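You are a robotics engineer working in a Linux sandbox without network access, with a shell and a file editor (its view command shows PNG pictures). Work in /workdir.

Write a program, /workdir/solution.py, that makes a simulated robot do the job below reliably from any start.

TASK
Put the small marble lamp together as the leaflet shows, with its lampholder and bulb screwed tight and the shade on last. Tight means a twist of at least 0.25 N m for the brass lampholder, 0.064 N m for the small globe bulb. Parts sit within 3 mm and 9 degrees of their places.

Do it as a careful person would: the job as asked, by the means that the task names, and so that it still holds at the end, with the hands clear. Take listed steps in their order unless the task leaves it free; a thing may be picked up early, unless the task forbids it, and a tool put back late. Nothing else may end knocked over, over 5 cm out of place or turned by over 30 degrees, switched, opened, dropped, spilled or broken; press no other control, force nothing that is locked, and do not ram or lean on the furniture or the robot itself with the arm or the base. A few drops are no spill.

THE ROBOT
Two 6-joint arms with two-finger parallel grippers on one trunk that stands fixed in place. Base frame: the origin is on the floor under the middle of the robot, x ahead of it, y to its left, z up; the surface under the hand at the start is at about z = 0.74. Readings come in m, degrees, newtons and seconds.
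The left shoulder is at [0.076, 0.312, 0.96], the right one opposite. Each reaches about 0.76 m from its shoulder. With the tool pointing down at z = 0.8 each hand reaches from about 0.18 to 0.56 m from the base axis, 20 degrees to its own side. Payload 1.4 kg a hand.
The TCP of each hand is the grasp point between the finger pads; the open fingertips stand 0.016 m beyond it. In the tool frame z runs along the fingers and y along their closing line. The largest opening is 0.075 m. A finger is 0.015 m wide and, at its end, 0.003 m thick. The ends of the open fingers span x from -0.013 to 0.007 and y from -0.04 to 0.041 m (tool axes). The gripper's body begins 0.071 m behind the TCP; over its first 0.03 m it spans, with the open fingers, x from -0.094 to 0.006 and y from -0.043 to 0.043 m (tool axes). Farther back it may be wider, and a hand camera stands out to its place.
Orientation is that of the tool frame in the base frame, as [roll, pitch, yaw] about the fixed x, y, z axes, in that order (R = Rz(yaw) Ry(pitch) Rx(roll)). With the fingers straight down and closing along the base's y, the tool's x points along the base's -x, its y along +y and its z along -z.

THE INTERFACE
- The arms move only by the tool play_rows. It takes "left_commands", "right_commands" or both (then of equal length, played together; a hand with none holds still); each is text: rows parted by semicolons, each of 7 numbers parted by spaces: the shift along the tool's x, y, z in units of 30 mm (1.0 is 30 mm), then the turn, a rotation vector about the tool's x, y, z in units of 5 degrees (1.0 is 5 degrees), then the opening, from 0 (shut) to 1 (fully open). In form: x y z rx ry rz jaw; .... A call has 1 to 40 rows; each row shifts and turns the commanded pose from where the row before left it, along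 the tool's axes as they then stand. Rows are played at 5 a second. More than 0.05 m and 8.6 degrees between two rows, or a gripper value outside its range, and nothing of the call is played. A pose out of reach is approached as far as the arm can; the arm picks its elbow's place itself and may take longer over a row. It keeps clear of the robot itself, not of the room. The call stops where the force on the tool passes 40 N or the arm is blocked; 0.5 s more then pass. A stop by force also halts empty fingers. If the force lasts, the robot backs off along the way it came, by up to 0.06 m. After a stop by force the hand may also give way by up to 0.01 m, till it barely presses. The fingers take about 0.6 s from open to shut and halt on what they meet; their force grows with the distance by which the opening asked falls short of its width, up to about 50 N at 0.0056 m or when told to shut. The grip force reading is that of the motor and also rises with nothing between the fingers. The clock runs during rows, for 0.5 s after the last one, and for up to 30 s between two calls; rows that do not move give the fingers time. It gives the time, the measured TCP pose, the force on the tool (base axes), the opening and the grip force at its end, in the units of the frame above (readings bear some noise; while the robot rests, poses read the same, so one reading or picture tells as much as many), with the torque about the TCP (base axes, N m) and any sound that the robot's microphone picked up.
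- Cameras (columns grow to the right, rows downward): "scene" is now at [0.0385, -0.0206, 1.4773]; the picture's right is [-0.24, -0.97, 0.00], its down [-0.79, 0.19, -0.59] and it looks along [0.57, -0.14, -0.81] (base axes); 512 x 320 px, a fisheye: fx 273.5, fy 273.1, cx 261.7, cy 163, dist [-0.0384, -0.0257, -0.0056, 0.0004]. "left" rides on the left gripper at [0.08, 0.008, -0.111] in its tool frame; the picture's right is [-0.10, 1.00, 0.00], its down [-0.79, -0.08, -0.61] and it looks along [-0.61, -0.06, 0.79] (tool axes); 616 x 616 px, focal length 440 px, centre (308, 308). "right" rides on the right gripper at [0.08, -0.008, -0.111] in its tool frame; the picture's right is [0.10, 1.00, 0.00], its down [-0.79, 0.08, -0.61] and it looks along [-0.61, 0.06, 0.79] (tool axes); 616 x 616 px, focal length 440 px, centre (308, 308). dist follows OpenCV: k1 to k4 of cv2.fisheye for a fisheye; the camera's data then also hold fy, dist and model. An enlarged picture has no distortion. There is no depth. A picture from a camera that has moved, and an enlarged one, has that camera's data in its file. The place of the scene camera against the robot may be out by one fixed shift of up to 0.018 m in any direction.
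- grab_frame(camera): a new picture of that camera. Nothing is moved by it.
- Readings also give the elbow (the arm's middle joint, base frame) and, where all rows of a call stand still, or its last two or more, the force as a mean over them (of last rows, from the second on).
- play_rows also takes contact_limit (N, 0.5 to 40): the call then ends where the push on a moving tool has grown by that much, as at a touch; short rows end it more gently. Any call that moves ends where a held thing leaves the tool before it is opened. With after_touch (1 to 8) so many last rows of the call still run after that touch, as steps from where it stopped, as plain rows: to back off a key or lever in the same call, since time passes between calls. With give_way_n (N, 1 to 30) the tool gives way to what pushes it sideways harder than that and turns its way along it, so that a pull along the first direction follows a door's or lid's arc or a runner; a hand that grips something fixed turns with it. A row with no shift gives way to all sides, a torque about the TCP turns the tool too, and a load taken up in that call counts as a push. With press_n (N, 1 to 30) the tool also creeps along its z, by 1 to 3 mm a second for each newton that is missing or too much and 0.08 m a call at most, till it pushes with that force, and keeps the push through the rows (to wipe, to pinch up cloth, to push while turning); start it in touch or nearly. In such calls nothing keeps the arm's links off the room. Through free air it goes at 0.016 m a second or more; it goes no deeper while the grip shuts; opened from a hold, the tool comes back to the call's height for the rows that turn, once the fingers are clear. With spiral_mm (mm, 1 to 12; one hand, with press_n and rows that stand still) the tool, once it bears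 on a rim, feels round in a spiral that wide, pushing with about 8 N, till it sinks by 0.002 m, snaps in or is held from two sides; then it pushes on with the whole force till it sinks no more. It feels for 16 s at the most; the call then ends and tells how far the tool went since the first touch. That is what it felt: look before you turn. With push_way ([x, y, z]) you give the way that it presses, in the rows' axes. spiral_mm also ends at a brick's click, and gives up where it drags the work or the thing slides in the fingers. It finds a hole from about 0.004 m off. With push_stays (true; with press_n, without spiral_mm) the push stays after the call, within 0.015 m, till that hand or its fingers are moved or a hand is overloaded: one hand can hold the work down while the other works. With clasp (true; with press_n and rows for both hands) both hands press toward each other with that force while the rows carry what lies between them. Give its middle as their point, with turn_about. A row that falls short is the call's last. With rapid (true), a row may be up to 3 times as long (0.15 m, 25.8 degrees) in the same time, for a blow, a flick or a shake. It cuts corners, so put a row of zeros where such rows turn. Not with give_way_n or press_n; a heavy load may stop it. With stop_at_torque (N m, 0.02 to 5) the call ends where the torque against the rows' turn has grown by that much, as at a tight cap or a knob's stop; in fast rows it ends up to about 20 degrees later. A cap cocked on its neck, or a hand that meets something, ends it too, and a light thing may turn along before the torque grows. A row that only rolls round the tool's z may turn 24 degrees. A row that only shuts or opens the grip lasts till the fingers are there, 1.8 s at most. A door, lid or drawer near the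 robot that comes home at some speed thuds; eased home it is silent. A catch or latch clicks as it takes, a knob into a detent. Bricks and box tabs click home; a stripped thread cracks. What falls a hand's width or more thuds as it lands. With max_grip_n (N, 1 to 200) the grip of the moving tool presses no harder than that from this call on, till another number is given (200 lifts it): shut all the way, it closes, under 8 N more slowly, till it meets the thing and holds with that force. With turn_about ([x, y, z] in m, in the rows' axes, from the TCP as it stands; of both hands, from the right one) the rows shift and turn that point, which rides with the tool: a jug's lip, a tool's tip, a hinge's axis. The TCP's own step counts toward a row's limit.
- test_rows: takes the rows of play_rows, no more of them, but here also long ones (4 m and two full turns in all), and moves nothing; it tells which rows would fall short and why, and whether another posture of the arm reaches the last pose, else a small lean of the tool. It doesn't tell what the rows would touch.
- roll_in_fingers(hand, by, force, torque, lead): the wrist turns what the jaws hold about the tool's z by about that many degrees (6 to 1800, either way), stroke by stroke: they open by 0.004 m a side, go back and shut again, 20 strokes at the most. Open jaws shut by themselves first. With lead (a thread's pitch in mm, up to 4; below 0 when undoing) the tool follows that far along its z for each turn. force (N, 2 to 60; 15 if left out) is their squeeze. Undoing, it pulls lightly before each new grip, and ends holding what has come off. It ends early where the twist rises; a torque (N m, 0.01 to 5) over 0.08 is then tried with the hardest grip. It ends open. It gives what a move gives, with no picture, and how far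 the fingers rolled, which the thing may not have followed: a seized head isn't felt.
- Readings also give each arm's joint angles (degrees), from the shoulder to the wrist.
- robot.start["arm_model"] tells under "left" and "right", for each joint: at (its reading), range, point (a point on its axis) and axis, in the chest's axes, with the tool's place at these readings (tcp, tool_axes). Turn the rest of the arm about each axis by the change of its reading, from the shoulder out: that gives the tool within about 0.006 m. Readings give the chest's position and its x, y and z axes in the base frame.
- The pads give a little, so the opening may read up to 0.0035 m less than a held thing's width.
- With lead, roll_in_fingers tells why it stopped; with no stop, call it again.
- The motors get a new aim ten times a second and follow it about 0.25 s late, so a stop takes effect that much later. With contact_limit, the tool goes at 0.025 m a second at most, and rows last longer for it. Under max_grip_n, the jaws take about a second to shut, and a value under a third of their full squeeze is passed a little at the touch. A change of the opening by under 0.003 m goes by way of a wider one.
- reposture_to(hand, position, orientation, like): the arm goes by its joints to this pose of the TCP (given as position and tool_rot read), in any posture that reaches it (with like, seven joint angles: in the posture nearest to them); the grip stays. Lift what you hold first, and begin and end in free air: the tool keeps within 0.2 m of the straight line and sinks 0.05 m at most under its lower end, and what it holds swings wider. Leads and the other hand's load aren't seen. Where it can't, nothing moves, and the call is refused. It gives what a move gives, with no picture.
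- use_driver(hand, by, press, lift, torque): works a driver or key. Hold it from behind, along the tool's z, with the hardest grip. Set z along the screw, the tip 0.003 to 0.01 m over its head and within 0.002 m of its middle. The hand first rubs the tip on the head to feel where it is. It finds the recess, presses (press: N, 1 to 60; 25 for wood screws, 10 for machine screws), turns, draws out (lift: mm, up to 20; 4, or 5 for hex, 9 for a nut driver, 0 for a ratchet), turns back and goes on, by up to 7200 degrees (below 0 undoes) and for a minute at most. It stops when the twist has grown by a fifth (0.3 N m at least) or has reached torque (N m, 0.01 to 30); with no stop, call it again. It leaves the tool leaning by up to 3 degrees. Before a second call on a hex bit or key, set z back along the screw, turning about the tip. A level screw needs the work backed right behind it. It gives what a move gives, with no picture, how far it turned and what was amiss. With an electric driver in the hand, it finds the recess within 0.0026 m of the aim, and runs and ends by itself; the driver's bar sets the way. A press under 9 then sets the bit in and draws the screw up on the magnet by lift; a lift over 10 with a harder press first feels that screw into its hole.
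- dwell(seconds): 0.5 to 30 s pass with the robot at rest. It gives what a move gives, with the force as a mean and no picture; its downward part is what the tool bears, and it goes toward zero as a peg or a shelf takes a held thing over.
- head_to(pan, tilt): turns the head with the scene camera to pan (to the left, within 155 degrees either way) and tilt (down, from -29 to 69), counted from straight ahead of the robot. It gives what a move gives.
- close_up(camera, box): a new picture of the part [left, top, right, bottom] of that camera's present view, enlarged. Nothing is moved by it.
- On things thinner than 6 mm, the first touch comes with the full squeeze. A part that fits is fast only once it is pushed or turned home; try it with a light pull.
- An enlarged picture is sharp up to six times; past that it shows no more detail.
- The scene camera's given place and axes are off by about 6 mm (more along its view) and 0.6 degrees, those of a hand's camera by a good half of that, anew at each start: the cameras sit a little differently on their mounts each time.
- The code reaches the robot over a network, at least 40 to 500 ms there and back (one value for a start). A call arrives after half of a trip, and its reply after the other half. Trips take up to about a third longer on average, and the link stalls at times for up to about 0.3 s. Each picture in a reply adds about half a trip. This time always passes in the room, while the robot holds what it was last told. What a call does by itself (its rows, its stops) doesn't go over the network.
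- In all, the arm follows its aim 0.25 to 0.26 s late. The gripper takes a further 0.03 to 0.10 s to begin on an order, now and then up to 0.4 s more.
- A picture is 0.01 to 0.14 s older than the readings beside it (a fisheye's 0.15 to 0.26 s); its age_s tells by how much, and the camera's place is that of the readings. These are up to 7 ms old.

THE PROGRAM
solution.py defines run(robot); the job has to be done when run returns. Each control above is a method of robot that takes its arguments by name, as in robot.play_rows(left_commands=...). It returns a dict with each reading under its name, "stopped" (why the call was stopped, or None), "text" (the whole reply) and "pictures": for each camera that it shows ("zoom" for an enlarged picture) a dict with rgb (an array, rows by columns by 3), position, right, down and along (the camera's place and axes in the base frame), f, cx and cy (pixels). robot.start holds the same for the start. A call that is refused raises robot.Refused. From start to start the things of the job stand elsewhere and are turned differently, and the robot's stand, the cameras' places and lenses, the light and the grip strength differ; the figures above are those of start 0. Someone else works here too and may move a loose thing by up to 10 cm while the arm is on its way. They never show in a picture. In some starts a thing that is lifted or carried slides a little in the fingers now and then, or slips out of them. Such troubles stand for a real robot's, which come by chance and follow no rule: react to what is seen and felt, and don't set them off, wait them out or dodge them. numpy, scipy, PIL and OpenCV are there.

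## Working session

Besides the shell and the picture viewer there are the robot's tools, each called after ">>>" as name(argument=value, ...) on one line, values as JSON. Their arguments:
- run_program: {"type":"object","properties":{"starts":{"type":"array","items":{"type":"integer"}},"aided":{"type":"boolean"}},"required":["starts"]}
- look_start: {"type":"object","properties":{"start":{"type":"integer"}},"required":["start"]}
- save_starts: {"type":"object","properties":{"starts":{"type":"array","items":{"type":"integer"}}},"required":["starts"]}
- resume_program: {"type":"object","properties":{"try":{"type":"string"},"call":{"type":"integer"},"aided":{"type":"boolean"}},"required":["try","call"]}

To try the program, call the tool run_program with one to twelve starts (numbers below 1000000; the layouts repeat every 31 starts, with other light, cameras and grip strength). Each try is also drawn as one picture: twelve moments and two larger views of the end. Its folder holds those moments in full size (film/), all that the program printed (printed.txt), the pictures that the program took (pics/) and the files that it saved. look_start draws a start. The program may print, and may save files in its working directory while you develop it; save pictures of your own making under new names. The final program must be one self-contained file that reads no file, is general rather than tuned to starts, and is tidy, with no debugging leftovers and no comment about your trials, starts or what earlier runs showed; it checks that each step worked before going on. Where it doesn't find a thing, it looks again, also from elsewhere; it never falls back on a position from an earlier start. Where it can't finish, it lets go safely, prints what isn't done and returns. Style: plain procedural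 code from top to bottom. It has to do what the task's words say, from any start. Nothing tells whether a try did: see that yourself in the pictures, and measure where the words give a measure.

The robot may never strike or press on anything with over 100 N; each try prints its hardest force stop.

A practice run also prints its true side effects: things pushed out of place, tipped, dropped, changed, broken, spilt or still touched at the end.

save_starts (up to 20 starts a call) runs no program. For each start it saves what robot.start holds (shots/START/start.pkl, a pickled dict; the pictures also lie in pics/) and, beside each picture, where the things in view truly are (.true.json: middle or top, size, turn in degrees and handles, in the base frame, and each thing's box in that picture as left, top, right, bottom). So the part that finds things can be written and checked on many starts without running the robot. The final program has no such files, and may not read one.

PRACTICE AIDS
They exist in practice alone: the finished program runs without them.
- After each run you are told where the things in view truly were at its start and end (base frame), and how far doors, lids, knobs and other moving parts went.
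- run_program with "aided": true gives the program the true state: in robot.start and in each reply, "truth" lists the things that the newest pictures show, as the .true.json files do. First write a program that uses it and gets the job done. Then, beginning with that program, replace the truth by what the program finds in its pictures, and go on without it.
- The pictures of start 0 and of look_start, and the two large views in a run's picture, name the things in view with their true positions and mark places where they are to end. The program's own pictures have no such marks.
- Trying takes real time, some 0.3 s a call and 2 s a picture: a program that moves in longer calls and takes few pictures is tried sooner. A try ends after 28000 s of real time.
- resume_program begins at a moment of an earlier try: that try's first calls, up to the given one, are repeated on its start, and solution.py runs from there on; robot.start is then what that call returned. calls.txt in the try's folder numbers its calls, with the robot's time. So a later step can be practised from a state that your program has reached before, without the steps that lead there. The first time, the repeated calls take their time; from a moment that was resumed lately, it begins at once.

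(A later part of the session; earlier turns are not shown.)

```bash
cd /workdir; cat src/30_vision.py src/35_find.py
```

```text
# ---------------------------------------------------------------- fitting shapes to pictures

def camera_pose(picture):
    axes = np.array([picture["right"], picture["down"], picture["along"]]).T
    return pose(picture["position"], Rotation.from_matrix(axes).as_matrix())


def make_view(picture, correction):
    rgb = np.asarray(picture["rgb"], np.float32)
    mix = np.array([[0.33, 0.34, 0.33], [1.0, -1.0, 0.0], [0.5, 0.5, -1.0]], np.float32)
    read = camera_pose(picture)
    return {"rgb": rgb, "read": read, "T": correction @ read, "f": picture["f"], "arms": [],
            "c": np.array([picture["cx"], picture["cy"]]) - 0.5,
            "tone": cv2.GaussianBlur(rgb @ mix.T, (0, 0), 0.8), "level": cv2.blur(rgb.mean(2), (21, 21)) + 25}


def project(view, points):
    local = apply(inv(view["T"]), points)
    return view["c"] + view["f"] * local[..., :2] / np.maximum(local[..., 2:], 1e-3)


def sample(image, pixels):
    pixels = pixels.astype(np.float32)
    return cv2.remap(image, pixels[..., 0], pixels[..., 1], cv2.INTER_LINEAR, borderMode=cv2.BORDER_REPLICATE)


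def in_picture(view, pixels, border=3):
    return ((pixels > border) & (pixels < np.array(view["rgb"].shape[1::-1]) - border)).all(-1)


def hidden(eye, points, bodies):
    """Which of the points lie behind a piece of one of the bodies."""
    out = np.zeros(len(points), bool)
    for body in bodies:
        back = inv(body["T"])
        start = apply(back, points)
        way = apply(back, eye) - start
        along = unit(way)
        for piece in body["shape"]:
            if not piece["hides"]:
                continue
            off = piece["middle"] - start
            near = np.flatnonzero(~out & ((off ** 2).sum(1) - (off * along).sum(1) ** 2 < piece["radius"] ** 2))
            if not len(near):
                continue
            height = start[near] @ piece["planes"][:, :3].T + piece["planes"][:, 3] + 0.15 * MM
            rate = way[near] @ piece["planes"][:, :3].T + 1e-12
            cut = -height / rate
            out[near] = np.where(rate < 0, cut, 0).max(1).clip(0) < np.where(rate > 0, cut, 1).min(1).clip(None, 1)
    return out


def behind_arms(view, points):
    return hidden(np.zeros(3), apply(inv(view["T"]), points), view["arms"])


def outline(view, body, bodies, spacing=5.0):
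    """Points on the body's visible edges, about spacing pixels apart, and the edges' directions."""
    edges = np.concatenate([piece["edges"] for piece in body["shape"]])
    eye = view["T"][:3, 3]
    sight = unit(apply(inv(body["T"]), eye) - edges[:, 0])
    first, second = (sight * edges[:, 2]).sum(1), (sight * edges[:, 3]).sum(1)
    crease = ((edges[:, 2] * edges[:, 3]).sum(1) < 0.8) & (np.minimum(first, second) > 0.05)
    edges = edges[(first * second < 0) | crease]
    a, b = apply(body["T"], edges[:, 0]), apply(body["T"], edges[:, 1])
    length = np.linalg.norm(project(view, a) - project(view, b), axis=1).clip(1e-6, 3000)
    ends = np.cumsum(length)
    marks = np.arange(spacing / 2, length.sum(), spacing)
    k = np.searchsorted(ends, marks).clip(0, len(ends) - 1)
    points = b[k] + (a[k] - b[k]) * ((ends[k] - marks) / length[k])[:, None]
    keep = in_picture(view, project(view, points))
    keep[keep] = ~behind_arms(view, points[keep])
    keep[keep] = ~hidden(eye, points[keep], [body] + [other for other in bodies if other is not body])
    return points[keep], unit(b - a)[k][keep]


def edge_pixels(view, points, ways):
    pixels = project(view, points)
    along = unit(project(view, points + ways * 1e-4) - pixels)
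    return pixels, along, along[:, ::-1] * [1, -1]


def edge_offsets(view, pixels, along, across, reach):
    """For each model edge point: how far off the likeliest picture edge lies, and how clear it is (0 to 1)."""
    steps = np.arange(-int(2 * reach) - 3, int(2 * reach) + 4)
    line = pixels[:, None] + steps[None, :, None] * across[:, None]
    strips = [sample(view["tone"], line + s * along[:, None]) for s in (-2, 0, 2)]
    mean = sum(strips) / 3
    slope = np.linalg.norm(mean[:, 2:] - mean[:, :-2], axis=2) / 2
    askew = np.linalg.norm(strips[2] - strips[0], axis=2)[:, 2:-2] / 4
    before, here, after = slope[:, :-2], slope[:, 1:-1], slope[:, 2:]
    strength = here / sample(view["level"], line[:, 2:-2])
    clear = strength ** 2 / (strength ** 2 + 0.03 ** 2) * (here >= before) * (here > after) * (askew < 0.5 * here)
    best = (clear * strength ** 0.3 * np.exp(-0.5 * (steps[2:-2] / reach) ** 2)).argmax(1)
    at = np.arange(len(pixels)), best
    fine = 0.5 * (after[at] - before[at]) / np.maximum(2 * here[at] - before[at] - after[at], 1e-6)
    return steps[2:-2][best] + fine.clip(-0.5, 0.5), clear[at]


def edge_field(tone, level, blur):
    """Edge strength as a two-channel picture: cosine and sine of twice the edge's angle."""
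    gx, gy = (cv2.Sobel(tone, cv2.CV_32F, *order) / (8 * level[..., None]) for order in ((1, 0), (0, 1)))
    xx, yy, xy = (gx * gx).sum(2), (gy * gy).sum(2), (gx * gy).sum(2)
    scale = cv2.dilate(xx + yy, np.ones((5, 5), np.uint8)) + 0.03 ** 2
    return cv2.GaussianBlur(np.dstack([(xx - yy) / scale, 2 * xy / scale]), (0, 0), blur)


def best_shift(view, points, ways, reach):
    """The shift in the picture, up to reach pixels, that lays the model's edges best on the picture's."""
    reach = int(min(reach, 200) / 2) + 1
    if "field" not in view:
        view["field"] = np.pad(edge_field(view["tone"], view["level"], 2.0)[::2, ::2], ((102, 102), (102, 102), (0, 0)))
    pixels, _, across = edge_pixels(view, points, ways)
    score = np.zeros((2 * reach + 1, 2 * reach + 1), np.float32)
    for (u, v), (nx, ny) in zip(np.round(pixels / 2).astype(int) + 102, across.tolist()):
        window = view["field"][v - reach:v + reach + 1, u - reach:u + reach + 1]
        score += window[..., 0] * (nx * nx - ny * ny) + window[..., 1] * (2 * nx * ny)
    far = np.linspace(-1, 1, 2 * reach + 1) ** 2
    score *= 1 - 0.12 * (far[:, None] + far)
    v, u = np.unravel_index(score.argmax(), score.shape)
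    return score[v, u] / (len(points) + 5), 2.0 * np.array([u - reach, v - reach])


def firmness(shift, turn, axes=np.eye(3)):
    """Information matrix of a twist known to within these spreads (mm, degrees) along the given axes."""
    spread = np.r_[np.broadcast_to(shift, 3) * MM, np.broadcast_to(turn, 3) * DEG]
    both = np.kron(np.eye(2), axes)
    return both @ np.diag(spread ** -2.0) @ both.T


def support(view, body, bodies):
    """The share of the body's visible outline that the picture bears out, and the number of points on it."""
    points, ways = outline(view, body, bodies)
    if len(points) < 5:
        return 0.0, 0
    slack = max(1.3, 0.5 * MM * view["f"] / np.linalg.norm(points.mean(0) - view["T"][:3, 3]))
    offset, clear = edge_offsets(view, *edge_pixels(view, points, ways), slack)
    return float(np.mean(np.minimum(2 * clear, 1) * (np.abs(offset) < slack))), len(points)


def adjust(views, bodies, screens, ties, about, reaches=(6, 4, 3, 2, 1.5)):
    """Move cameras and bodies till the bodies' edges lie on the pictures' edges.

    Each tie (thing, anchor, start, information) lets a camera or body move, and draws it toward its
    start pose, which rides with the anchor if there is one. Screens only hide what lies behind them.
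    Returns the covariance of the tied things' twists.
    """
    slot = {id(tie[0]): slice(6 * k, 6 * k + 6) for k, tie in enumerate(ties)}
    size = 6 * len(ties)
    prior = np.zeros((size, size))
    for thing, anchor, _, information in ties:
        rows = np.eye(size)[slot[id(thing)]] - (0 if anchor is None else np.eye(size)[slot[id(anchor)]])
        prior += rows.T @ information @ rows
    for reach in reaches:
        rows, offsets, weights, slacks = [np.zeros((0, size))], [[]], [[]], [[]]
        for view in views:
            for body in bodies:
                points, ways = outline(view, body, bodies + screens)
                if not len(points):
                    continue
                pixels, along, across = edge_pixels(view, points, ways)
                local = apply(inv(view["T"]), points)
                scale = view["f"] / local[:, 2]
                slack = np.maximum(1, 0.25 * MM * scale)
                offset, clear = edge_offsets(view, pixels, along, across, max(reach, 1.5 * slack.mean()))
                push = np.c_[across, -(across * local[:, :2]).sum(1) / local[:, 2]] @ view["T"][:3, :3].T
                push = np.c_[push, np.cross(points - about, push)] * scale[:, None]
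                row = np.zeros((len(points), size))
                for thing, sign in ((body, 1), (view, -1)):
                    if id(thing) in slot:
                        row[:, slot[id(thing)]] = sign * push
                rows.append(row)
                offsets.append(offset)
                weights.append(clear / (1.5 * slack) ** 2)
                slacks.append(slack)
        J, offset, weight, slack = (np.concatenate(part) for part in (rows, offsets, weights, slacks))
        moved = np.concatenate([twist_between(start, thing["T"], about) for thing, _, start, _ in ties])
        step = np.zeros(size)
        for width in (1.0, 0.7, 0.5, 0.4, 0.4):
            w = weight / (1 + ((offset - J @ step) / (width * np.maximum(reach, 2 * slack))) ** 2) ** 2
            normal = prior + (J.T * w) @ J
            step = np.linalg.solve(normal, J.T @ (w * offset) - prior @ moved)
        for thing, _, _, _ in ties:
            thing["T"] = twisted(thing["T"], step[slot[id(thing)]], about)
    return np.linalg.inv(normal)


def swing_camera(view, bodies, screens, angle):
    """Coarsely turn the camera, by up to this angle, so that the bodies show where the picture has them."""
    start, tries = view["T"], []
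    for roll in np.arange(-int(angle / (2 * DEG)), int(angle / (2 * DEG)) + 1) * 2 * DEG:
        view["T"] = start @ upright([0, 0, 0], roll)
        points, ways = (np.concatenate(part) for part in zip(*[outline(view, b, bodies + screens, 8) for b in bodies]))
        if len(points):
            score, shift = best_shift(view, points, ways, angle * view["f"])
            tries.append((score * (1 - 0.1 * (roll / angle) ** 2), view["T"], project(view, points).mean(0), shift))
    view["T"] = start
    if tries:
        _, T, middle, shift = max(tries, key=lambda entry: entry[0])
        was, now = (unit(np.r_[pixel - view["c"], view["f"]]) for pixel in (middle, middle + shift))
        view["T"] = T @ pose(R=rot(np.cross(now, was)))



# ---------------------------------------------------------------- finding things on the table

COLOUR = {"leaflet": "paper", "foot": "white", "shade": "linen", "tray": "yellow", "holder": "brass", "ring": "yellow",
          "taper": "white", "flared": "white", "bulb": "white", "green": "green", "band": "brass"}
YAWS = {"leaflet": range(-28, 29, 4), "tray": range(-90, 90, 6), "foot": range(-45, 45, 5),
        "shade": [0], "holder": [0], "ring": [0], "bulb": [0]}
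FLAT = 0.01


def mosaic(views):
    """One wide view from enlarged pictures that the scene camera took from the same place."""
    f, size = 900.0, (1500, 720)
    rgb = np.zeros((*size[::-1], 3), np.float32)
    for view in sorted(views, key=lambda v: v["f"]):
        scale = f / view["f"]
        warp = np.c_[np.eye(2) * scale, np.array(size) / 2 - 0.5 - scale * view["c"]]
        inside = cv2.warpAffine(np.ones(view["rgb"].shape[:2], np.float32), warp, size) > 0.999
        rgb[inside] = cv2.warpAffine(view["rgb"], warp, size)[inside]
    read = views[0]["read"]
    picture = {"rgb": rgb, "position": read[:3, 3], "right": read[:3, 0], "down": read[:3, 1], "along": read[:3, 2],
               "f": f, "cx": size[0] / 2, "cy": size[1] / 2}
    return make_view(picture, views[0]["T"] @ inv(read))


def table_grid(step):
    x, y = np.meshgrid(np.arange(0.15, 0.86, step), np.arange(-0.6, 0.6, step), indexing="ij")
    return np.dstack([x, y, np.full_like(x, TABLE)])


def colour_masks(view):
    """Which pixels show which material, judged against the table's colour. Glare is told by its soft borders."""
    pixels = project(view, table_grid(0.01)[8:45, 20:-20])
    table = np.median(sample(view["rgb"], pixels)[in_picture(view, pixels)], axis=0)
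    around = cv2.medianBlur(view["rgb"][::4, ::4].astype(np.uint8), 51)
    here, around = (np.log((rgb + 4.0) / (table + 4)) for rgb in
                    (cv2.GaussianBlur(view["rgb"], (0, 0), 1), cv2.resize(around, view["rgb"].shape[1::-1])))
    glare = (np.abs(here - around).max(2) < 0.14) & (around[..., 1] < 0.35)
    red, yellow, light = here[..., 0] - here[..., 1], here[..., 1] - here[..., 2], here[..., 1]
    return {"white": (red < -0.07) & (red > -0.25) & (yellow < -0.08) & (light > -0.1) & ~glare,
            "paper": (red < -0.07) & (light > 0.3),
            "linen": (red < -0.035) & (red > -0.14) & (yellow > -0.03) & (yellow < 0.13) & (light > 0),
            "yellow": (yellow > 0.12) & (light > -0.2),
            "brass": (yellow > 0.28 + (around[..., 1] - around[..., 2]).clip(-0.06, 0)) & (light > -0.3),
            "green": (red < -0.23) & (light > -1)}


def silhouette(view, bodies):
    mask = np.zeros(view["rgb"].shape[:2], np.uint8)
    for body in bodies:
        for piece in body["shape"]:
            points = apply(body["T"], piece["points"])
            if piece["hides"] and apply(inv(view["T"]), points)[:, 2].min() > 0.01:
                cv2.fillConvexPoly(mask, cv2.convexHull(project(view, points).round().astype(np.int32)), 1)
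    return mask


def grown(mask, pixels):
    return cv2.dilate(mask, np.ones((2 * pixels + 1, 2 * pixels + 1), np.uint8)) > 0


def middle_of(body):
    points = np.concatenate([piece["points"] for piece in body["shape"]])
    return apply(body["T"], (points.min(0) + points.max(0)) / 2)


def width_of(body):
    return max(np.ptp(piece["points"][:, 1]) for piece in body["shape"])


def levels_of(body):
    return np.concatenate([apply(body["T"], piece["points"])[:, 2] for piece in body["shape"]])


def resting(shape, tilt):
    """The pose in which the shape rests on the origin at this tilt (degrees)."""
    body = {"shape": shape, "T": pose(R=rot([0, tilt * DEG, 0]))}
    return pose([-middle_of(body)[0], 0, -levels_of(body).min()]) @ body["T"] if tilt else body["T"]


def height_of(body):
    return body["T"][2, 3] - TABLE


def slid(view, T, point, shift):
    """The pose moved on its level so that this point of it shifts by so many pixels."""
    ray = view["T"][:3, :3] @ np.r_[project(view, point) + shift - view["c"], view["f"]]
    eye = view["T"][:3, 3]
    return pose(eye + ray * (point[2] - eye[2]) / ray[2] - point) @ T


def coloured(view, body, screens, colours):
    """The share of the body's visible patch that has its colour; a hidden body passes."""
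    inside = (silhouette(view, [body]) > 0) & ~grown(silhouette(view, screens), 2)
    return ((inside & colours[COLOUR[body["kind"]]]).sum() + 20) / (inside.sum() + 20)


def likeness(view, body, screens, colour):
    """How well both the edges and the coloured patch bear the body out (0 to 1)."""
    free = ~grown(silhouette(view, screens), 3)
    inside = silhouette(view, [body])
    patch = colour & free & grown(inside, 11)
    inside = (inside > 0) & free
    share, count = support(view, body, screens)
    return share * min(count / 25, 1) * (patch & inside).sum() / ((patch | inside).sum() + 60)


def lay_on(view, body, screens, turns, reach):
    """Slide the body on its level by up to reach, trying these turns, till it lies best on the picture's edges."""
    middle, tries = middle_of(body), []
    pixels = reach * view["f"] / np.linalg.norm(middle - view["T"][:3, 3])
    for turn in turns:
        T = twisted(body["T"], np.r_[0, 0, 0, UP * turn], middle)
        points, ways = outline(view, dict(body, T=T), screens)
        if len(points):
            score, shift = best_shift(view, points, ways, pixels)
            tries.append((score, slid(view, T, points.mean(0), shift)))
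    if tries:
        body["T"] = max(tries, key=lambda entry: entry[0])[1]
        level = firmness([10, 10, FLAT], [FLAT, FLAT, 8 if len(turns) > 1 else FLAT])
        adjust([view], [body], screens, [(body, None, body["T"], level)], middle_of(body))


def turns_to_try(kind, tilt):
    return np.array(range(0, 360, 10) if tilt % 180 else YAWS.get(kind, range(-45, 45, 9))) * DEG


def candidates(view, kind, colour, count):
    """Places on the table where a patch of that colour, and of a fitting size, shows as such a thing would."""
    points = max((piece["points"] for piece in SHAPES[kind]), key=lambda p: np.ptp(p[:, 1]))
    width, grid = min(np.ptp(points[:, 1]), 0.2), table_grid(0.004)
    pixels = project(view, grid + UP * points[:, 2].mean())
    covered = sample(colour.astype(np.uint8), pixels) * in_picture(view, pixels)
    narrow, wide = (cv2.GaussianBlur(covered.astype(np.float32), (0, 0), width / span) for span in (0.012, 0.005))
    share, patches, places = narrow - wide, cv2.connectedComponents(covered)[1], []
    while len(places) < count and share.max() > 0.08:
        best = np.unravel_index(share.argmax(), share.shape)
        places.append(grid[best])
        share[np.linalg.norm(grid - grid[best], axis=2) < 0.8 * width] = 0
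        share[grown((patches == patches[best]).astype(np.uint8), 2)] *= 0.7
    return places


def find(view, colours, kind, shape, known, tilt):
    """The best match, with its likeness, for a thing of this kind at this tilt that the known things don't explain."""
    arms = [dict(body, T=view["T"] @ body["T"]) for body in view["arms"]]
    colour = colours[COLOUR[kind]] & ~grown(silhouette(view, known + arms), 3)
    best = {"likeness": 0}
    for place in candidates(view, kind, colour, 3 if tilt or kind == "leaflet" else 6):
        thing = {"kind": kind, "shape": shape}
        for reach in (0.12, 0.03) if kind in ("leaflet", "tray", "shade", "foot") else (0.03,):
            thing["T"] = pose(place) @ resting(shape, tilt)
            lay_on(view, thing, known, turns_to_try(kind, tilt), reach)
            place = thing["T"][:3, 3]
        thing["likeness"] = likeness(view, thing, known, colour)
        best = max(best, thing, key=lambda entry: entry["likeness"])
    return best
```

```bash
cd /workdir; cat src/50_motion.py src/70_plan.py
```

```text
# ---------------------------------------------------------------- moving

FULL_OPENING = 0.075
JOINT_STIFFNESS = np.array([80.0, 80.0, 80.0, 10.0, 10.0, 10.0])
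JOINT_FRICTION = np.array([0.2, 0.35, 0.35, 0.05, 0.03, 0.03])


def read_pose(reply, hand):
    turn = Rotation.from_euler("xyz", reply[hand + "_tool_rot"], degrees=True)
    return pose(reply[hand + "_position"], turn.as_matrix())


def new_arm(hand, reply):
    """An arm's state. Its aim is where it should read; its command also makes up for the load that it bears."""
    T = read_pose(reply, hand)
    return {"name": hand, "read": T, "aim": T, "command": T, "opening": reply[hand + "_opening"], "jaw": FULL_OPENING,
            "held": None, "hold": None, "load": 0.0, "twist": 0.0, "stopped": False, "calibrated": False,
            "errors": np.zeros(len(ERROR_SPREAD)), "doubt": np.diag(ERROR_SPREAD ** 2), "misread": np.zeros(6)}


def true_pose(arm, read=None):
    """Where the tool really is when it reads so, as far as the pictures have taught."""
    read = arm["read"] if read is None else read
    twist = error_model(arm["name"], read, arm["load"], read[:3, 3])[:, :-6] @ arm["errors"][:-6]
    return twisted(read, twist, read[:3, 3])


def reading_for(arm, T):
    read = T
    for _ in range(3):
        read = read @ inv(true_pose(arm, read)) @ T
    return read


def take_readings(arm, reply):
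    read = read_pose(reply, arm["name"])
    moved = twist_between(arm["read"], read, read[:3, 3])
    keep = np.ones(len(ERROR_SPREAD))
    keep[NEARBY] = np.exp(-np.linalg.norm(moved[:3]) / 0.3 - np.linalg.norm(moved[3:]) - 0.005)
    arm["errors"] = arm["errors"] * keep
    arm["doubt"] = arm["doubt"] * np.outer(keep, keep) + np.diag((1 - keep ** 2) * ERROR_SPREAD ** 2)
    arm["read"], arm["opening"], arm["twist"] = read, reply[arm["name"] + "_opening"], reply[arm["name"] + "_torque"][2]
    if arm["held"]:
        arm["held"]["T"] = true_pose(arm) @ arm["grip"]


def load_point(arm, T):
    return middle_of(dict(arm["held"], T=T @ arm["grip"])) if arm["held"] else T[:3, 3]


def command_for(arm, aim):
    torques = jacobian(arm["name"], aim, load_point(arm, aim))[2] * arm["load"]
    give = jacobian(arm["name"], aim, aim[:3, 3]) @ (torques / JOINT_STIFFNESS)
    return within_range(arm["name"], twisted(aim, give, aim[:3, 3]))


def felt(arm):
    """The force and torque on the tool beyond its load, from how far the soft joints are off their command."""
    hand, read = arm["name"], arm["read"]
    J = jacobian(hand, read, load_point(arm, read))
    torques = JOINT_STIFFNESS * (joints_for(hand, read)[0] - joints_for(hand, arm["command"])[0]) + J[2] * arm["load"]
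    weighted = J / JOINT_FRICTION ** 2
    return np.linalg.solve(weighted @ J.T + np.diag(np.array([3, 3, 5, 0.15, 0.15, 0.5]) ** -2), weighted @ torques)


def rows_to(arm, commands):
    """Rows in whole tenths of a millimetre and of a degree, and the command that they add up to."""
    rows, now = [], arm["command"]
    for goal in commands:
        way = inv(now) @ goal
        count = int(max(np.linalg.norm(way[:3, 3]) / 0.04, np.linalg.norm(rotvec(way[:3, :3])) / (8 * DEG))) + 1
        for left in range(count, 0, -1):
            way = inv(now) @ goal
            shift, turn = (way[:3, 3] / left).round(4), (rotvec(way[:3, :3]) / left / DEG).round(1)
            rows.append(" ".join(f"{number:.5f}" for number in (*(shift / 0.03), *(turn / 5), arm["jaw"] / FULL_OPENING)))
            now = now @ pose(shift, rot(turn * DEG))
    return rows, now


def play(w, arm, aims, **options):
    """Take the arm through these aims. Returns why it stopped short, if it did."""
    rows, command = rows_to(arm, [command_for(arm, aim) for aim in aims])
    for first in range(0, len(rows), 40):
        reply = w["robot"].play_rows(**{arm["name"] + "_commands": ";".join(rows[first:first + 40])}, **options)
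        for hand in HANDS:
            take_readings(w[hand], reply)
        if reply["stopped"] or "out of reach" in reply["text"]:
            arm["aim"], arm["command"], arm["stopped"] = arm["read"], command_for(arm, arm["read"]), True
            return reply["stopped"] or "out of reach"
    arm["aim"], arm["command"] = aims[-1], command
    return None


def move(w, arm, aims, **options):
    stop = play(w, arm, aims, **options)
    if stop:
        raise RuntimeError(f"the {arm['name']} arm stopped: {stop}")


def way_to(arm, goal):
    now = true_pose(arm)
    return twist_between(now, goal, now[:3, 3])


def steer(w, arm, twist):
    """Shift the aim by what it takes to move the real tool by this twist."""
    now, count = true_pose(arm), int(np.linalg.norm(twist[:3]) / 0.015) + 1
    move(w, arm, [reading_for(arm, twisted(now, twist * (k + 1) / count, now[:3, 3])) @ inv(arm["read"]) @ arm["aim"]
                  for k in range(count)])


def settle(w, arm, goal, within=0.9 * MM):
    """In free air, work off what friction leaves between the tool and its goal."""
    for gain in (1.0, 0.9, 0.7, 0.7, 0.5, 0.5):
        way = way_to(arm, goal)
        if np.linalg.norm(way[:3]) < within and np.linalg.norm(way[3:]) < within / 0.075:
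            return
        steer(w, arm, gain * way)


def lower(w, arm, goal, step, guided=False, force=2.5):
    """Go straight down to the goal, or till the tool rests on something. Returns the height that is left.

    A guided tool is held on its line by what it carries, so it isn't steered sideways.
    """
    for _ in range(int(-way_to(arm, goal)[2] / step) + 12):
        way = way_to(arm, goal)
        if way[2] > -0.5 * MM or felt(arm)[2] > force:
            break
        twist = way * (0 if guided else 0.6)
        twist[2] = max(way[2] - 0.5 * MM, -step)
        steer(w, arm, twist)
    return -way_to(arm, goal)[2]


def lift(w, arm, height):
    steer(w, arm, np.r_[UP * height, 0, 0, 0])


def set_jaw(w, arm, opening, **options):
    arm["jaw"] = float(np.clip(opening, 0, FULL_OPENING))
    move(w, arm, [arm["aim"]] * 2, **options)


def bear_down(w, arm, force):
    """Leave the held part's weight to what it rests on, and press it down lightly."""
    arm["load"] = -force
    move(w, arm, [arm["read"]])


def let_go(w, arm, opening):
    """Stop pushing but keep any twist, so that nothing is turned back, and open the fingers."""
    arm["held"], arm["load"], arm["aim"] = None, 0.0, pose(arm["read"][:3, 3], arm["aim"][:3, :3])
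    set_jaw(w, arm, opening)


def find_command(w, arm):
    """After a stop the command is only roughly known: it lies midway between where the arm rests coming from either side."""
    aim, about, lags = arm["aim"], arm["aim"][:3, 3], []
    for side in (1, -1):
        away = twisted(aim, jacobian(arm["name"], aim, about) @ np.array([1, 1, -1, 2, 2, 2]) * side * DEG, about)
        move(w, arm, [away, away, aim, aim])
        lags.append(twist_between(aim, arm["read"], about))
    arm["aim"], arm["command"] = (twisted(T, np.mean(lags, axis=0), about) for T in (aim, arm["command"]))
    arm["stopped"] = False


def stance_of(hand, T):
    """A pose as bearing, distance and height from the arm's base, heading against that bearing, and slant."""
    out, heading = T[:3, 3] - [0.06, 0.3 * SIDE[hand], 0], yaw_of(T)
    bearing = np.arctan2(out[1], out[0])
    slant = np.arctan2(T[:2, 2] @ [np.cos(heading), np.sin(heading)], -T[2, 2])
    return np.array([bearing, np.hypot(*out[:2]), out[2], wrap(heading - bearing), slant])


def pose_at(hand, stance):
    bearing, distance, height, heading, slant = stance
    place = [0.06 + distance * np.cos(bearing), 0.3 * SIDE[hand] + distance * np.sin(bearing), height]
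    return pose(place, tool_axes(bearing + heading, slant))


def things_but(w, *apart):
    return [thing for thing in w["things"] if not any(thing is one for one in apart)]


def obstacles(w, arm):
    other = w[OTHER[arm["name"]]]
    return things_but(w, arm["held"]) + arm_bodies(other["name"], true_pose(other), other["opening"])


def load_balls(kind, grip):
    points = np.concatenate([piece["points"] for piece in SHAPES[kind] if piece["hides"]])
    points = points[::len(points) // 40 + 1]
    points = np.r_[points, (points + points.mean(0) * [0, 0, 1]) / 2, points * [0, 0, 1]]
    return np.c_[apply(grip, points), np.full(len(points), 4 * MM)]


def detours(start, end):
    """Lists of stances to pass on the way: none, ones over the top, and scattered ones."""
    found = [[]]
    for height in np.arange(max(start[2], end[2]), 1.2, 0.035):
        for distance in (1.0, 0.45, 0.36, 0.28):
            for calm in (1.0, 0.4):
                found.append([[s[0], min(s[1], distance), height, s[3] * calm, s[4] * calm + (1 - calm) * 45 * DEG]
                              for s in (start, end)])
    scatter = np.random.default_rng(0).normal(size=(150, 2, 5)) * [8 * DEG, 0.05, 0.08, 20 * DEG, 12 * DEG]
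    scatter[..., 2] = np.abs(scatter[..., 2])
    return found + list(scatter + [start, end])


def eased(length):
    """Marks from 0 to this length, at most 1 apart and closer together at both ends."""
    count = np.arange(int(length) + 6)
    strides = np.minimum(np.minimum(count, count[::-1]) + 1, 6)
    return np.r_[0, np.cumsum(strides)] * length / strides.sum()


def route(w, arm, goal):
    """Poses along a short way to the goal that keeps well clear of things and of the joints' ends."""
    hand, bodies = arm["name"], obstacles(w, arm)
    balls = hand_balls(max(arm["opening"], arm["jaw"]))
    if arm["held"]:
        balls = np.r_[balls, load_balls(arm["held"]["kind"], arm["grip"])]
    start, end = stance_of(hand, true_pose(arm)), stance_of(hand, goal)
    stride = np.array([3 * DEG, 0.02, 0.02, 5 * DEG, 5 * DEG]) * (0.8 if arm["held"] else 1.1)
    best = (np.inf, None)
    for detour in detours(start, end):
        stances = np.array([start, *detour, end])
        marks = np.r_[0, np.cumsum(np.abs(np.diff(stances, axis=0) / stride).max(1) + 1e-6)]
        if marks[-1] + 3 > best[0]:
            continue
        steps = eased(marks[-1])
        poses = np.array([pose_at(hand, stance) for stance in np.array([np.interp(steps, marks, s) for s in stances.T]).T])
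        joints = joint_room(arm, poses)
        if joints.min() < min(joints[0], joints[-1], 9 * DEG) - 1 * DEG:
            continue
        gaps = room(arm, poses, balls, bodies)
        gaps = np.where((steps < 1) | (steps[::-1] < 0.5), gaps.clip(0), gaps)
        wanted = np.minimum(np.minimum(gaps[0] + 0.004 * steps, gaps[-1] + 0.004 * steps[::-1]), 0.035)
        if (gaps >= np.minimum(wanted / 2, 0.012) - 0.002).all():
            best = min(best, (marks[-1] + (wanted - gaps).max() / (0.4 * MM), poses), key=lambda entry: entry[0])
    if best[1] is None:
        raise RuntimeError(f"the {hand} arm has no free way")
    return [*best[1][1:-1], goal]


def travel(w, arm, goal):
    aims = [reading_for(arm, T) for T in route(w, arm, goal)]
    move(w, arm, aims + aims[-1:])


def park(w, arm):
    side = SIDE[arm["name"]]
    goal = pose([0.17, 0.56 * side, 0.98], tool_axes(50 * DEG * side, 20 * DEG))
    if np.linalg.norm(way_to(arm, goal)[:3]) > 0.04:
        travel(w, arm, goal)
    if arm["stopped"]:
        find_command(w, arm)


# ---------------------------------------------------------------- choosing grasps

NOTCH = 15 * DEG
RELAY_COST = 12


def like_turns(kind):
    """The turns about its axis that leave the part the same."""
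    return np.arange(0, 360, PARTS[kind]["alike"]) * DEG


def like_turn(kind, T):
    """The one of those turns that is nearest to the pose's."""
    return yaw_of(T) - wrap(yaw_of(T), PARTS[kind]["alike"] * DEG)


def spun(poses, turns):
    return np.array([upright([0, 0, 0], turn) for turn in turns])[:, None] @ poses


def hold_for(kind, T):
    return min((hold for hold in HOLDS if hold["kind"] == kind), key=lambda hold: abs(hold["tilt"] * DEG - lean_of(T)))


def grasps_for(hold):
    """Tool poses in the part's frame, by like turn and by way of gripping."""
    pad, spot, (least, most) = np.array(hold["pad"]) * MM, np.array(hold["spot"]) * MM, hold["slants"]
    ways = [pose(spot * [1, side, 1] - R @ pad, R) for side in ((1, -1) if spot[1] else (1,))
            for R in (tool_axes(0, slant * DEG) for slant in range(least, most + 1, 5))]
    if hold["kind"] == "shade":
        ways = [upright([0, 0, 0], k * NOTCH) @ way for k in range(8) for way in ways]
    return spun(ways, like_turns(hold["kind"]))


def open_width(hold):
    return min(hold["width"] * MM + 0.022, FULL_OPENING)


def strain(arm, hold, tools, heights, bodies):
    """How awkward it is for the arm to go through these heights above each tool pose; infinite if it can't."""
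    balls = np.unique(np.r_[hand_balls(open_width(hold)), hand_balls(hold["width"] * MM)], axis=0)
    poses = (np.array([pose(UP * height) for height in heights])[:, None, None] @ tools).reshape(-1, 4, 4)
    joints, bulky = joint_room(arm, poses), balls[:, 3] > 0.009
    cost, able = np.full(len(poses), np.inf), (joints > 3 * DEG) & (np.abs(poses[:, 2, 1]) < 0.55) & (poses[:, 2, 2] < -0.1)
    if able.any():
        gap, fingers = (room(arm, poses[able], some, bodies) for some in (balls[bulky], balls[~bulky]))
        cramp = 3 * (1 - gap / 0.025).clip(0) ** 2 + 20 * (1 - gap / (6 * MM)).clip(0)
        bend = 6 * (1 - joints[able] / (15 * DEG)).clip(0) ** 2 + 20 * poses[able, 2, 1] ** 2
        cost[able] = np.where(np.minimum(gap, fingers) > 0, cramp + bend, np.inf)
    return cost.reshape(len(heights), *tools.shape[:2]).max(0)


def picking_cost(w, arm, part, hold, tools):
    bodies = things_but(w, part, w["lamp"] if on_lamp(w, part) else None)
    cost = strain(arm, hold, tools, np.linspace(0, hold["hover"] * MM, 3), bodies)
    targets = tools[..., :3, 3].reshape(-1, 3)
    cameras = targets + (tools[..., :3, :3] @ CAMERA).reshape(-1, 3) + UP * hold["hover"] * MM
    return cost + 20 * hidden(cameras, targets, [TRUNK]).reshape(cost.shape)


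def drop_of(step, grasps):
    """How far above its seat the part must be let go, for the rod not to meet the palm."""
    tip = ((ROD_TOP - SEAT[step]) * UP - grasps[..., :3, 3]) * grasps[..., :3, 2]
    return ((tip.sum(-1) + 0.056) / np.minimum(grasps[..., 2, 2], -0.01)).clip(0)


def placing_cost(w, arm, part, hold, grasps):
    step = w["done"]
    seat, bodies = raised(w["lamp"]["T"], SEAT[step]), things_but(w, part, w["lamp"])
    tools = seat @ grasps
    cost = strain(arm, hold, tools, np.linspace(0, ENTRY[step] - SEAT[step] + 0.025, 4), bodies)
    if part["kind"] in THREADS:
        cost += strain(arm, hold, seat @ upright([0, 0, 0], -2 * NOTCH) @ grasps, [0], bodies)
    drop, slant = drop_of(step, grasps) / MM, np.arctan2(-tools[..., 2, 0], -tools[..., 2, 2]) / DEG
    hidden_from_head = tools[..., 1, 1] ** 2
    cost += drop / 8 + ((slant - 40) / 35) ** 2 + 1.5 * hidden_from_head
    return np.where((drop > 15) | (slant < -12) | (slant > 78), np.inf, cost)


def best_grasp(w, part, T):
    """The cheapest way to take the part from this pose: cost, arm and grasp.

    A grasp with which the part can't go on the lamp costs more, as it must be put down and taken anew.
    """
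    hold, choices = hold_for(part["kind"], T), []
    overhangs = part["kind"] == "band" and abs(T[2, 3] - TABLE - RIDGE) < 3 * MM
    grasps = raised(grasps_for(hold), -4 * MM * overhangs)
    tools, relay = T @ grasps, RELAY_COST + 8 * (grasps[0, :, 2, 2] + 0.85) ** 2
    for arm in (w[hand] for hand in HANDS):
        cost = picking_cost(w, arm, part, hold, tools) + np.minimum(placing_cost(w, arm, part, hold, grasps).min(0), relay)
        for hand, tool in w["tried"]:
            cost += 1.5 * (hand == arm["name"]) * (np.abs(tools - tool).max((2, 3)) < 0.2)
        choices.append((cost.min(), arm, grasps[np.unravel_index(cost.argmin(), cost.shape)]))
    return min(choices, key=lambda entry: entry[0])


def best_yaw(w, arm):
    """How to turn the held part on the lamp; None if the arm can't put it there as it is held."""
    turns = like_turns(arm["held"]["kind"])
    cost = placing_cost(w, arm, arm["held"], arm["hold"], spun([inv(arm["grip"])], turns))[:, 0]
    return turns[cost.argmin()] if cost.min() < RELAY_COST + 2 else None


def best_spot(w, arm):
    """A free place on the table for the held part, and a way to rest there, from which it is easy to take on."""
    part, grasp, choices = arm["held"], inv(arm["grip"]), []
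    places = table_grid(0.04)[3:11, 7:-6].reshape(-1, 3)
    gaps = clearance(places[:, None] + UP * [[0.01], [0.06]], np.full(2, 0.75 * width_of(part)), things_but(w, part))
    frames = np.array([[upright(place, yaw) for yaw in np.arange(24) * NOTCH] for place in places])
    tilts = [hold["tilt"] for hold in HOLDS if hold["kind"] == part["kind"] and hold["tilt"] <= arm["hold"]["tilt"]]
    for tilt, flip in ((tilt, flip) for tilt in tilts for flip in ((0, np.pi) if tilt % 180 else (0,))):
        spots = frames @ resting(part["shape"], tilt) @ upright([0, 0, 0], flip - like_turn(part["kind"], grasp))
        cost = picking_cost(w, arm, part, arm["hold"], spots @ grasp)
        cost += np.where(gaps > 0.015, 2 - 40 * gaps, np.inf)[:, None] + tilt / 10
        for i, j in np.random.default_rng(len(w["troubles"])).permutation(np.argwhere(cost < cost.min() + 1.5))[:30]:
            choices.append((cost[i, j] + best_grasp(w, part, spots[i, j])[0] + abs(places[i, 1]), spots[i, j]))
    if not choices:
        raise RuntimeError(f"there is no free place for the {part['kind']}")
    return min(choices, key=lambda entry: entry[0])[1]


def best_stroke(w, arm, yaw):
    """The first and the last yaw of a clockwise stroke that takes in the held part's present one."""
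    part, yaws = arm["held"], yaw + np.arange(6, -7, -1) * NOTCH
    tools = raised(w["lamp"]["T"], SEAT[w["done"]]) @ spun([inv(arm["grip"])], yaws)
    cost = strain(arm, arm["hold"], tools, [0, 0.01], things_but(w, part, w["lamp"]))[:, 0].clip(0, 9)
    _, first, last = min((cost[a:b + 1].max() + 0.6 * (a - b) - 0.01 * a, yaws[a], yaws[b])
                         for a in range(7) for b in range(max(a + 2, 6), a + 7))
    return first, last
```

```bash
cd /workdir; cat src/90_debug.py; cat tools/held.py tools/off.py tools/pic.py tools/sm.sh tools/lg.sh tools/build.sh; ls runs
```

```text
# ================================================================ practice only
import pickle, time, traceback, os, base64, zlib
np.set_printoptions(precision=4, suppress=True, linewidth=220)
DBG = {"n": 0, "calls": 0, "log": open("log.txt", "w"), "truth": {}, "w": None}
U6 = np.repeat([MM, DEG], 3)
KIND = {'tall marble taper': 'taper', 'brass band': 'band', 'green marble block': 'green', 'flared marble block': 'flared', 'small linen lampshade': 'shade', 'brass lampholder': 'holder', 'small globe bulb': 'bulb', 'marble lamp foot': 'foot'}
def log(*a):
    print(f"[{DBG['calls']}]", *a, file=DBG["log"], flush=True)
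def fmt(T):
    return f"{(T[:3,3]/MM).round(1)} yaw {yaw_of(T)/DEG:.1f} lean {lean_of(T)/DEG:.1f}"
def dbg_draw(view, bodies, screens=[]):
    im = np.ascontiguousarray(view['rgb'][..., ::-1]).astype(np.uint8)
    for b in bodies:
        p, _ = outline(view, b, bodies + screens, 5)
        for u, v in project(view, p): cv2.circle(im, (int(round(u * 16)), int(round(v * 16))), 12, (0, 0, 255), -1, cv2.LINE_AA, 4)
    return im
def dbg_save(name, ims):
    h = max(i.shape[0] for i in ims)
    cv2.imwrite(f"o{DBG['calls']:04d}_{name}.jpg", np.hstack([np.pad(i, ((0, h - i.shape[0]), (0, 0), (0, 0))) for i in ims]), [1, 88])
class Spy:
    def __init__(s, r): s.r = r; s.start = r.start; s.Refused = r.Refused
    def __getattr__(s, name):
        def f(**k):
            r = getattr(s.r, name)(**k); DBG["calls"] += 1; DBG["reply"] = r
            if r.get("truth") and r.get("pictures"): DBG["truth"] = r["truth"] + (DBG["truth"] if DBG.get("tcall") == DBG["calls"] - 1 else []); DBG["tcall"] = DBG["calls"]
            for t in r.get("truth") or [] if r.get("pictures") else []:
                old = DBG.setdefault("places", {}).setdefault(t["name"], [])
                if t["foot_top_z"][0] < 0.758 and not any(np.linalg.norm(np.array(t["centre"]) - c) < 0.004 for c in old):
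                    if DBG["calls"] > 10 and old: log("   ** MOVED", t["name"], t["centre"], t["yaw"], t["tilt"])
                    old.append(np.array(t["centre"]))
            if name not in ("grab_frame", "close_up", "test_rows"):
                DBG["move"] = r
                ex = ' | '.join(l for l in r['text'].split('\n') if not l.startswith(('left_', 'right_', 'time', 'chest', 'head', 'truth')) and 'joints allow' not in l)
                if ex or r["stopped"]: log("   !!", name, r["stopped"], ex[:400])
            return r
        return f
def hook(name):
    def deco(g):
        f = globals().get(name)
        if f: globals()[name] = lambda *a, **k: g(f, *a, **k)
    return deco
def truth_of(thing):
    ts = [t for t in DBG["truth"] if KIND.get(t["name"]) == thing["kind"]]
    if not ts: return ""
    t = min(ts, key=lambda t: np.linalg.norm(t["centre"] - middle_of(thing)))
    return f" TRUE {t['centre']} yaw {t['yaw']} tilt {t['tilt']} z {t['foot_top_z']} diff {((middle_of(thing) - t['centre']) / MM).round(1)}"
@hook("play")
def _(f, w, arm, commands, **k):
    out = f(w, arm, commands, **k); r = DBG["move"]; h = arm["name"]
    if arm["held"]: DBG.setdefault("twists", []).append(arm["twist"])
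    log(f"     {h[0]} t{r['time']:.0f} n{len(commands)} true {(true_pose(arm)[:3,3]/MM).round(1)} yaw {yaw_of(true_pose(arm))/DEG:.1f} lag {(twist_between(arm['aim'], arm['read'], arm['read'][:3,3])/U6).round(1)} F {felt(arm)[:3].round(1)} T {felt(arm)[3:].round(2)} Tz {r[h+'_torque'][2]} o {arm['opening']/MM:.1f} g {r[h+'_finger_force']}", k or "")
    return out
@hook("survey")
def _(f, w, *a, **k):
    t = time.process_time(); out = f(w, *a, **k)
    dbg_save("survey", [dbg_draw(DBG["table view"], w["things"])])
    log(f"survey cpu {time.process_time()-t:.1f}", (twist_between(np.eye(4), w["scene"], camera_pose(w["lens"])[:3, 3]) / U6).round(1))
    for th in w["things"]: log("  ", th["kind"], fmt(th["T"]), f"{th.get('likeness', 0):.2f}", truth_of(th))
    return out
@hook("route")
def _(f, w, arm, goal):
    t = time.process_time()
    try: return f(w, arm, goal)
    except RuntimeError: checkpoint(dict(w, goal=goal), "noway_" + arm["name"]); raise
    finally: DBG["route cpu"] = DBG.get("route cpu", 0) + time.process_time() - t
@hook("table_view")
def _(f, *a, **k):
    DBG["table view"] = f(*a, **k); return DBG["table view"]
@hook("adjust")
def _(f, views, bodies, screens, *a, **k):
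    out = f(views, bodies, screens, *a, **k); DBG["fit"] = views, bodies, screens; return out
@hook("see_fingers")
def _(f, arm, picture):
    out = f(arm, picture); (v,), b, _s = DBG["fit"]
    dbg_save("fingers", [dbg_draw(v, b)]); log("fingers", [round(support(v, x, [])[0], 2) for x in b], (arm["errors"][MOUNT] / U6).round(1))
    return out
@hook("look")
def _(f, w, arm, focus, *a, **k):
    T0 = true_pose(arm); g0 = arm.get("grip"); F0 = focus["T"]; t = time.process_time(); ok = f(w, arm, focus, *a, **k); t = time.process_time() - t
    views, copies, screens = DBG["fit"]
    dbg_save("look", [dbg_draw(v, copies, screens) for v in views])
    kinds = (focus["kind"], arm["held"] and arm["held"]["kind"])
    log("look", arm["name"], focus["kind"], ok, f"cpu {t:.1f}", [(c["kind"], *[f"{s:.2f}/{n}" for s, n in (support(v, c, copies + screens) for v in views)]) for c in copies if c["kind"] in kinds],
        "tool", (twist_between(T0, true_pose(arm), T0[:3, 3]) / U6).round(1), "focus", (twist_between(F0, focus["T"], F0[:3, 3]) / U6).round(1)[[0, 1, 2, 5]], truth_of(focus))
    if arm["held"]: log("    held", fmt(arm["held"]["T"]), "in hand", (twist_between(g0, arm["grip"], np.zeros(3)) / U6).round(1), "to lamp", (apply(inv(w["lamp"]["T"]), arm["held"]["T"][:3, 3]) / MM).round(1), truth_of(arm["held"]))
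    return ok
@hook("see_spokes")
def _(f, w, shade, reach):
    y = yaw_of(shade["T"]); f(w, shade, reach); log("spokes", f"{y/DEG:.1f} -> {yaw_of(shade['T'])/DEG:.1f}", truth_of(shade))
@hook("fit_part")
def _(f, w):
    checkpoint(w, w["done"]); log("==== step", w["done"], ORDER[w["done"]])
    return f(w)
@hook("assemble")
def _(f, w):
    try:
        if DBG.pop("resumed", 0):
            while w["done"] < len(ORDER): fit_part(w)
        else: f(w)
    except RuntimeError as e:
        log("TROUBLE", e, [fr.name for fr in traceback.extract_tb(e.__traceback__) if fr.name not in ("_", "<lambda>")]); checkpoint(w, "trouble"); raise
@hook("screw_in")
def _(f, w, arm, yaw):
    DBG["twists"] = []
    try: return f(w, arm, yaw)
    finally: log("screwed", len(DBG["twists"]), "median", np.median(DBG["twists"] or [0]), "last", DBG["twists"][-8:])
@hook("new_world")
def _(f, robot):
    if "STATE" in globals():
        w, DBG["calls"] = pickle.loads(zlib.decompress(base64.b64decode(STATE))); w["robot"] = robot; DBG["resumed"] = "trouble" not in STATE_NAME
        w.setdefault("troubles", [])
        for h in HANDS: w[h]["hold"] = w[h].get("hold") or hold_for(ORDER[w["done"]], np.eye(4)); w[h].setdefault("calibrated", True); w[h].setdefault("misread", np.zeros(6))
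    else: w = f(robot)
    DBG["w"] = w
    return w
def checkpoint(w, name):
    pickle.dump(({k: v for k, v in w.items() if k not in ("robot", "last look")}, DBG["calls"]), open(f"state_{DBG['calls']}_{name}.pkl", "wb"))
@hook("run")
def _(f, robot):
    t = time.time()
    try: f(Spy(robot))
    except Exception:
        log(traceback.format_exc()); print(traceback.format_exc()[-900:])
    log(f"real {time.time() - t:.0f} cpu {time.process_time():.0f} routes {DBG.get('route cpu', 0):.0f}")
exec(open('off.py').read())
import re,time
from pic import pic_for
_S=pickle.load(open('/workdir/shots/0/start.pkl','rb'))
def held_cases(kind,runs='03[01368]_*'):
    step=ORDER.index(kind)
    for d in sorted(glob.glob('/workdir/runs/'+runs)):
        run=os.path.basename(d); L=open(d+'/log.txt').read()
        sts=sorted(glob.glob(f'{d}/state_*_{step}.pkl'),key=lambda f:int(f.split('_')[-2]))
        if not sts or not os.path.exists(d+'/pics/000_left.json'): continue
        for m in re.finditer(r"\[(\d+)\] look (\w+) foot True .*?\('"+kind+r"'.*\n\[\d+\] +held \[(.*?)\] yaw (\S+) lean (\S+) in hand \[(.*?)\].*?(?:TRUE \[(.*?)\] yaw (\S+) tilt (\S+).*)?\n",L):
            c,hand=int(m[1]),m[2]
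            w=pickle.load(open([f for f in sts if int(f.split('_')[-2])<c][-1],'rb'))[0]; arm=w[hand]; w['troubles']=[]
            try: P,Z=loadpic(pic_for(run,c-1)),loadpic(pic_for(run,c))
            except Exception: continue
            yield run,c,w,arm,P,Z,m
def setup(run,w,arm,P,Z,m,kind):
    hand=arm['name']
    # mount as read: from the last picture taken at a checkpoint is not stored, so use the nominal one
    mount=inv(read_pose(_S,hand))@camera_pose(_S['pictures'][hand])
    arm['read']=camera_pose(P)@inv(mount); arm['load']=PARTS[kind]['weight']; arm['hold']=hold_for(kind,np.eye(4)); arm['opening']=(arm['hold']['width']-1.8)*MM
    arm['errors'][NEARBY]=0; arm['doubt'][NEARBY,:]=0; arm['doubt'][:,NEARBY]=0; arm['doubt'][NEARBY,NEARBY]=np.diag(ERROR_SPREAD[NEARBY]**2)
    o=w[OTHER[hand]]; o['read']=pose([0.17,0.56*SIDE[o['name']],0.98],tool_axes(50*DEG*SIDE[o['name']],20*DEG))
    part=things_of(w,kind)[0]; part['shape']=SHAPES[kind]; part['T']=upright(np.array(m[3].split(),float)*MM,float(m[4])*DEG); arm['held']=part; arm['grip']=inv(true_pose(arm))@part['T']
    class R:
        def close_up(s,**k): return {'pictures':{'zoom':Z}}
    w['robot']=R()
    return part
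_A=adjust
def adjust(views,*a,**k):
    global VIEWS; VIEWS=views; return _A(views,*a,**k)
def crop(v,part,bodies,r=130,s=2):
    u,vv=(project(v,middle_of(part))*s).astype(int)+400
    return np.pad(draw(v,[part],bodies,s),((400,400),(400,400),(0,0)))[vv-r*s:vv+r*s,u-r*s*3//4:u+r*s*3//4]
import json,glob,pickle,sys,os
import numpy as np, cv2
np.set_printoptions(precision=4,suppress=True,linewidth=200)
for _f in sorted(glob.glob('/workdir/src/[1-8]*.py')): exec(compile(open(_f).read(),_f,'exec'))
from mont import mont
def loadpic(path):
    path=path.replace('.png','')
    P=json.load(open(path+'.json'));P['rgb']=cv2.imread(path+'.png')[...,::-1]
    return P
KIND={'tall marble taper':'taper','brass band':'band','green marble block':'green','flared marble block':'flared','small linen lampshade':'shade','brass lampholder':'holder','small globe bulb':'bulb','marble lamp foot':'foot'}
def truth_bodies(things):
    out={}
    for t in things:
        if t['name'] in KIND:
            k=KIND[t['name']]
            out[(k,tuple(t['centre']))]={'kind':k,'shape':SHAPES[k],'T':upright([*t['centre'][:2],t['foot_top_z'][0]],t['yaw']*DEG)}
    return list(out.values())
def draw(view,bodies,screens=[],scale=1,col=(0,0,255),im=None):
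    if im is None:
        im=np.ascontiguousarray(view['rgb'][...,::-1]).astype(np.uint8)
        if scale!=1: im=cv2.resize(im,None,fx=scale,fy=scale,interpolation=cv2.INTER_CUBIC)
    for b in bodies:
        p,_=outline(view,b,bodies+screens,4)
        for u,v in (project(view,p)+.5)*scale-.5: cv2.circle(im,(int(round(u*16)),int(round(v*16))),12,col,-1,cv2.LINE_AA,4)
    return im
def survey_pics(run):
    """lists of (scene, 6 zooms, following zooms) for every survey of a run"""
    fs=sorted(glob.glob(f'/workdir/runs/{run}/pics/*.png'),key=lambda f:int(os.path.basename(f).split('_')[0]))
    return [fs[i:i+9] for i,f in enumerate(fs) if f.endswith('scene.png') and len(fs)>i+6 and all(g.endswith('zoom.png') for g in fs[i+1:i+7])]
def state(run,name):
    return pickle.load(open(glob.glob(f'/workdir/runs/{run}/state_{name}*.pkl')[0],'rb'))[0]
U6=np.repeat([MM,DEG],3)
import glob,os,sys
def pic_for(run,call):
    """picture file taken by that call"""
    calls=[l.split() for l in open(f'/workdir/runs/{run}/calls.txt')]
    n=[int(c[0]) for c in calls if len(c)>3 and c[3] in('grab_frame','close_up')]
    fs=sorted([f for f in glob.glob(f'/workdir/runs/{run}/pics/*.png') if not os.path.basename(f).startswith('000')],key=lambda f:int(os.path.basename(f).split('_')[0]))
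    return fs[n.index(call)+len(fs)-len(n)]
if __name__=='__main__':
    print(*[pic_for(sys.argv[1],int(c)) for c in sys.argv[2:]])
#!/bin/bash
for d in $(ls -dv /workdir/runs/$1_start${2:-*}); do n=$(basename $d); echo "== $n $(tail -1 $d/log.txt)"; /workdir/tools/lg.sh $n | grep -E "TROUBLE|MOVED|screwed|!!| False |spokes.*z \[(0.9|1)" | sed -E 's/tool \[0\. .*//; s/; the commanded.*//; s/assemble fit_part //; s/diff.*//' | awk '{k=$0; sub(/^\[[0-9]+\]/,"",k); if (k!=p) print; p=k}' | cut -c1-${3:-150}; done
#!/bin/bash
# lg.sh RUN [from to [moves]]
f=$(ls -d /workdir/runs/$1)/log.txt
awk -v a=${2:-0} -v b=${3:-99999} -v m=${4:-0} '{n=$1; gsub(/[\[\]]/,"",n); if ($1 ~ /^\[[0-9]+\]$/) c=n+0; if (c>=a && c<=b && (m || $2 !~ /^[lr]$/)) print}' $f | sed -E 's/ +/ /g; s/\[ /[/g; s/ \]/]/g; s/focus \[0\. 0\. 0\. 0\.\].*//; s/cpu [0-9.]+ //; s/TRUE \[[^]]*\]/TRUE/; s/[(),'"'"']//g'
#!/bin/bash
# build.sh [final | state.pkl] [extra.py]
cd /workdir
cat src/[1-8]*.py > solution.py
[ "$1" = final ] && exit
cat src/90_debug.py >> solution.py
for a in "$@"; do case $a in
*.pkl) python3 -c "import base64,zlib,sys;print('STATE=',repr(base64.b64encode(zlib.compress(open('$a','rb').read())).decode()))" >> solution.py; echo "STATE_NAME='$a'" >> solution.py;;
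*.py) cat $a >> solution.py;;
esac; done
python3 -c "exec(open('solution.py').read().replace('open(\"log.txt\", \"w\")','None'))"
002_start0
003_start12
004_start0
005_start0
006_start0
007_start10
007_start4
007_start7
008_start10
009_start10
010_start0
010_start1
010_start2
010_start3
010_start4
010_start5
010_start6
010_start7
011_start10
011_start11
011_start12
011_start13
011_start14
011_start15
011_start8
011_start9
012_start15
012_start4
013_start4
014_start13
014_start4
014_start9
015_start9
016_start9
017_start9
018_start9
019_start9
020_start9
021_start9
022_start9
023_start9
024_start9
025_start9
026_start9
027_start9
028_start9
029_start9
030_start4
030_start9
031_start0
031_start1
031_start10
031_start11
031_start12
031_start14
031_start2
031_start3
031_start5
031_start6
031_start7
031_start8
032_start6
033_start0
033_start1
033_start11
033_start14
033_start2
033_start3
034_start14
035_start14
036_start14
037_start13
037_start15
037_start4
037_start9
038_start31
038_start35
038_start40
038_start44
038_start45
038_start46
```

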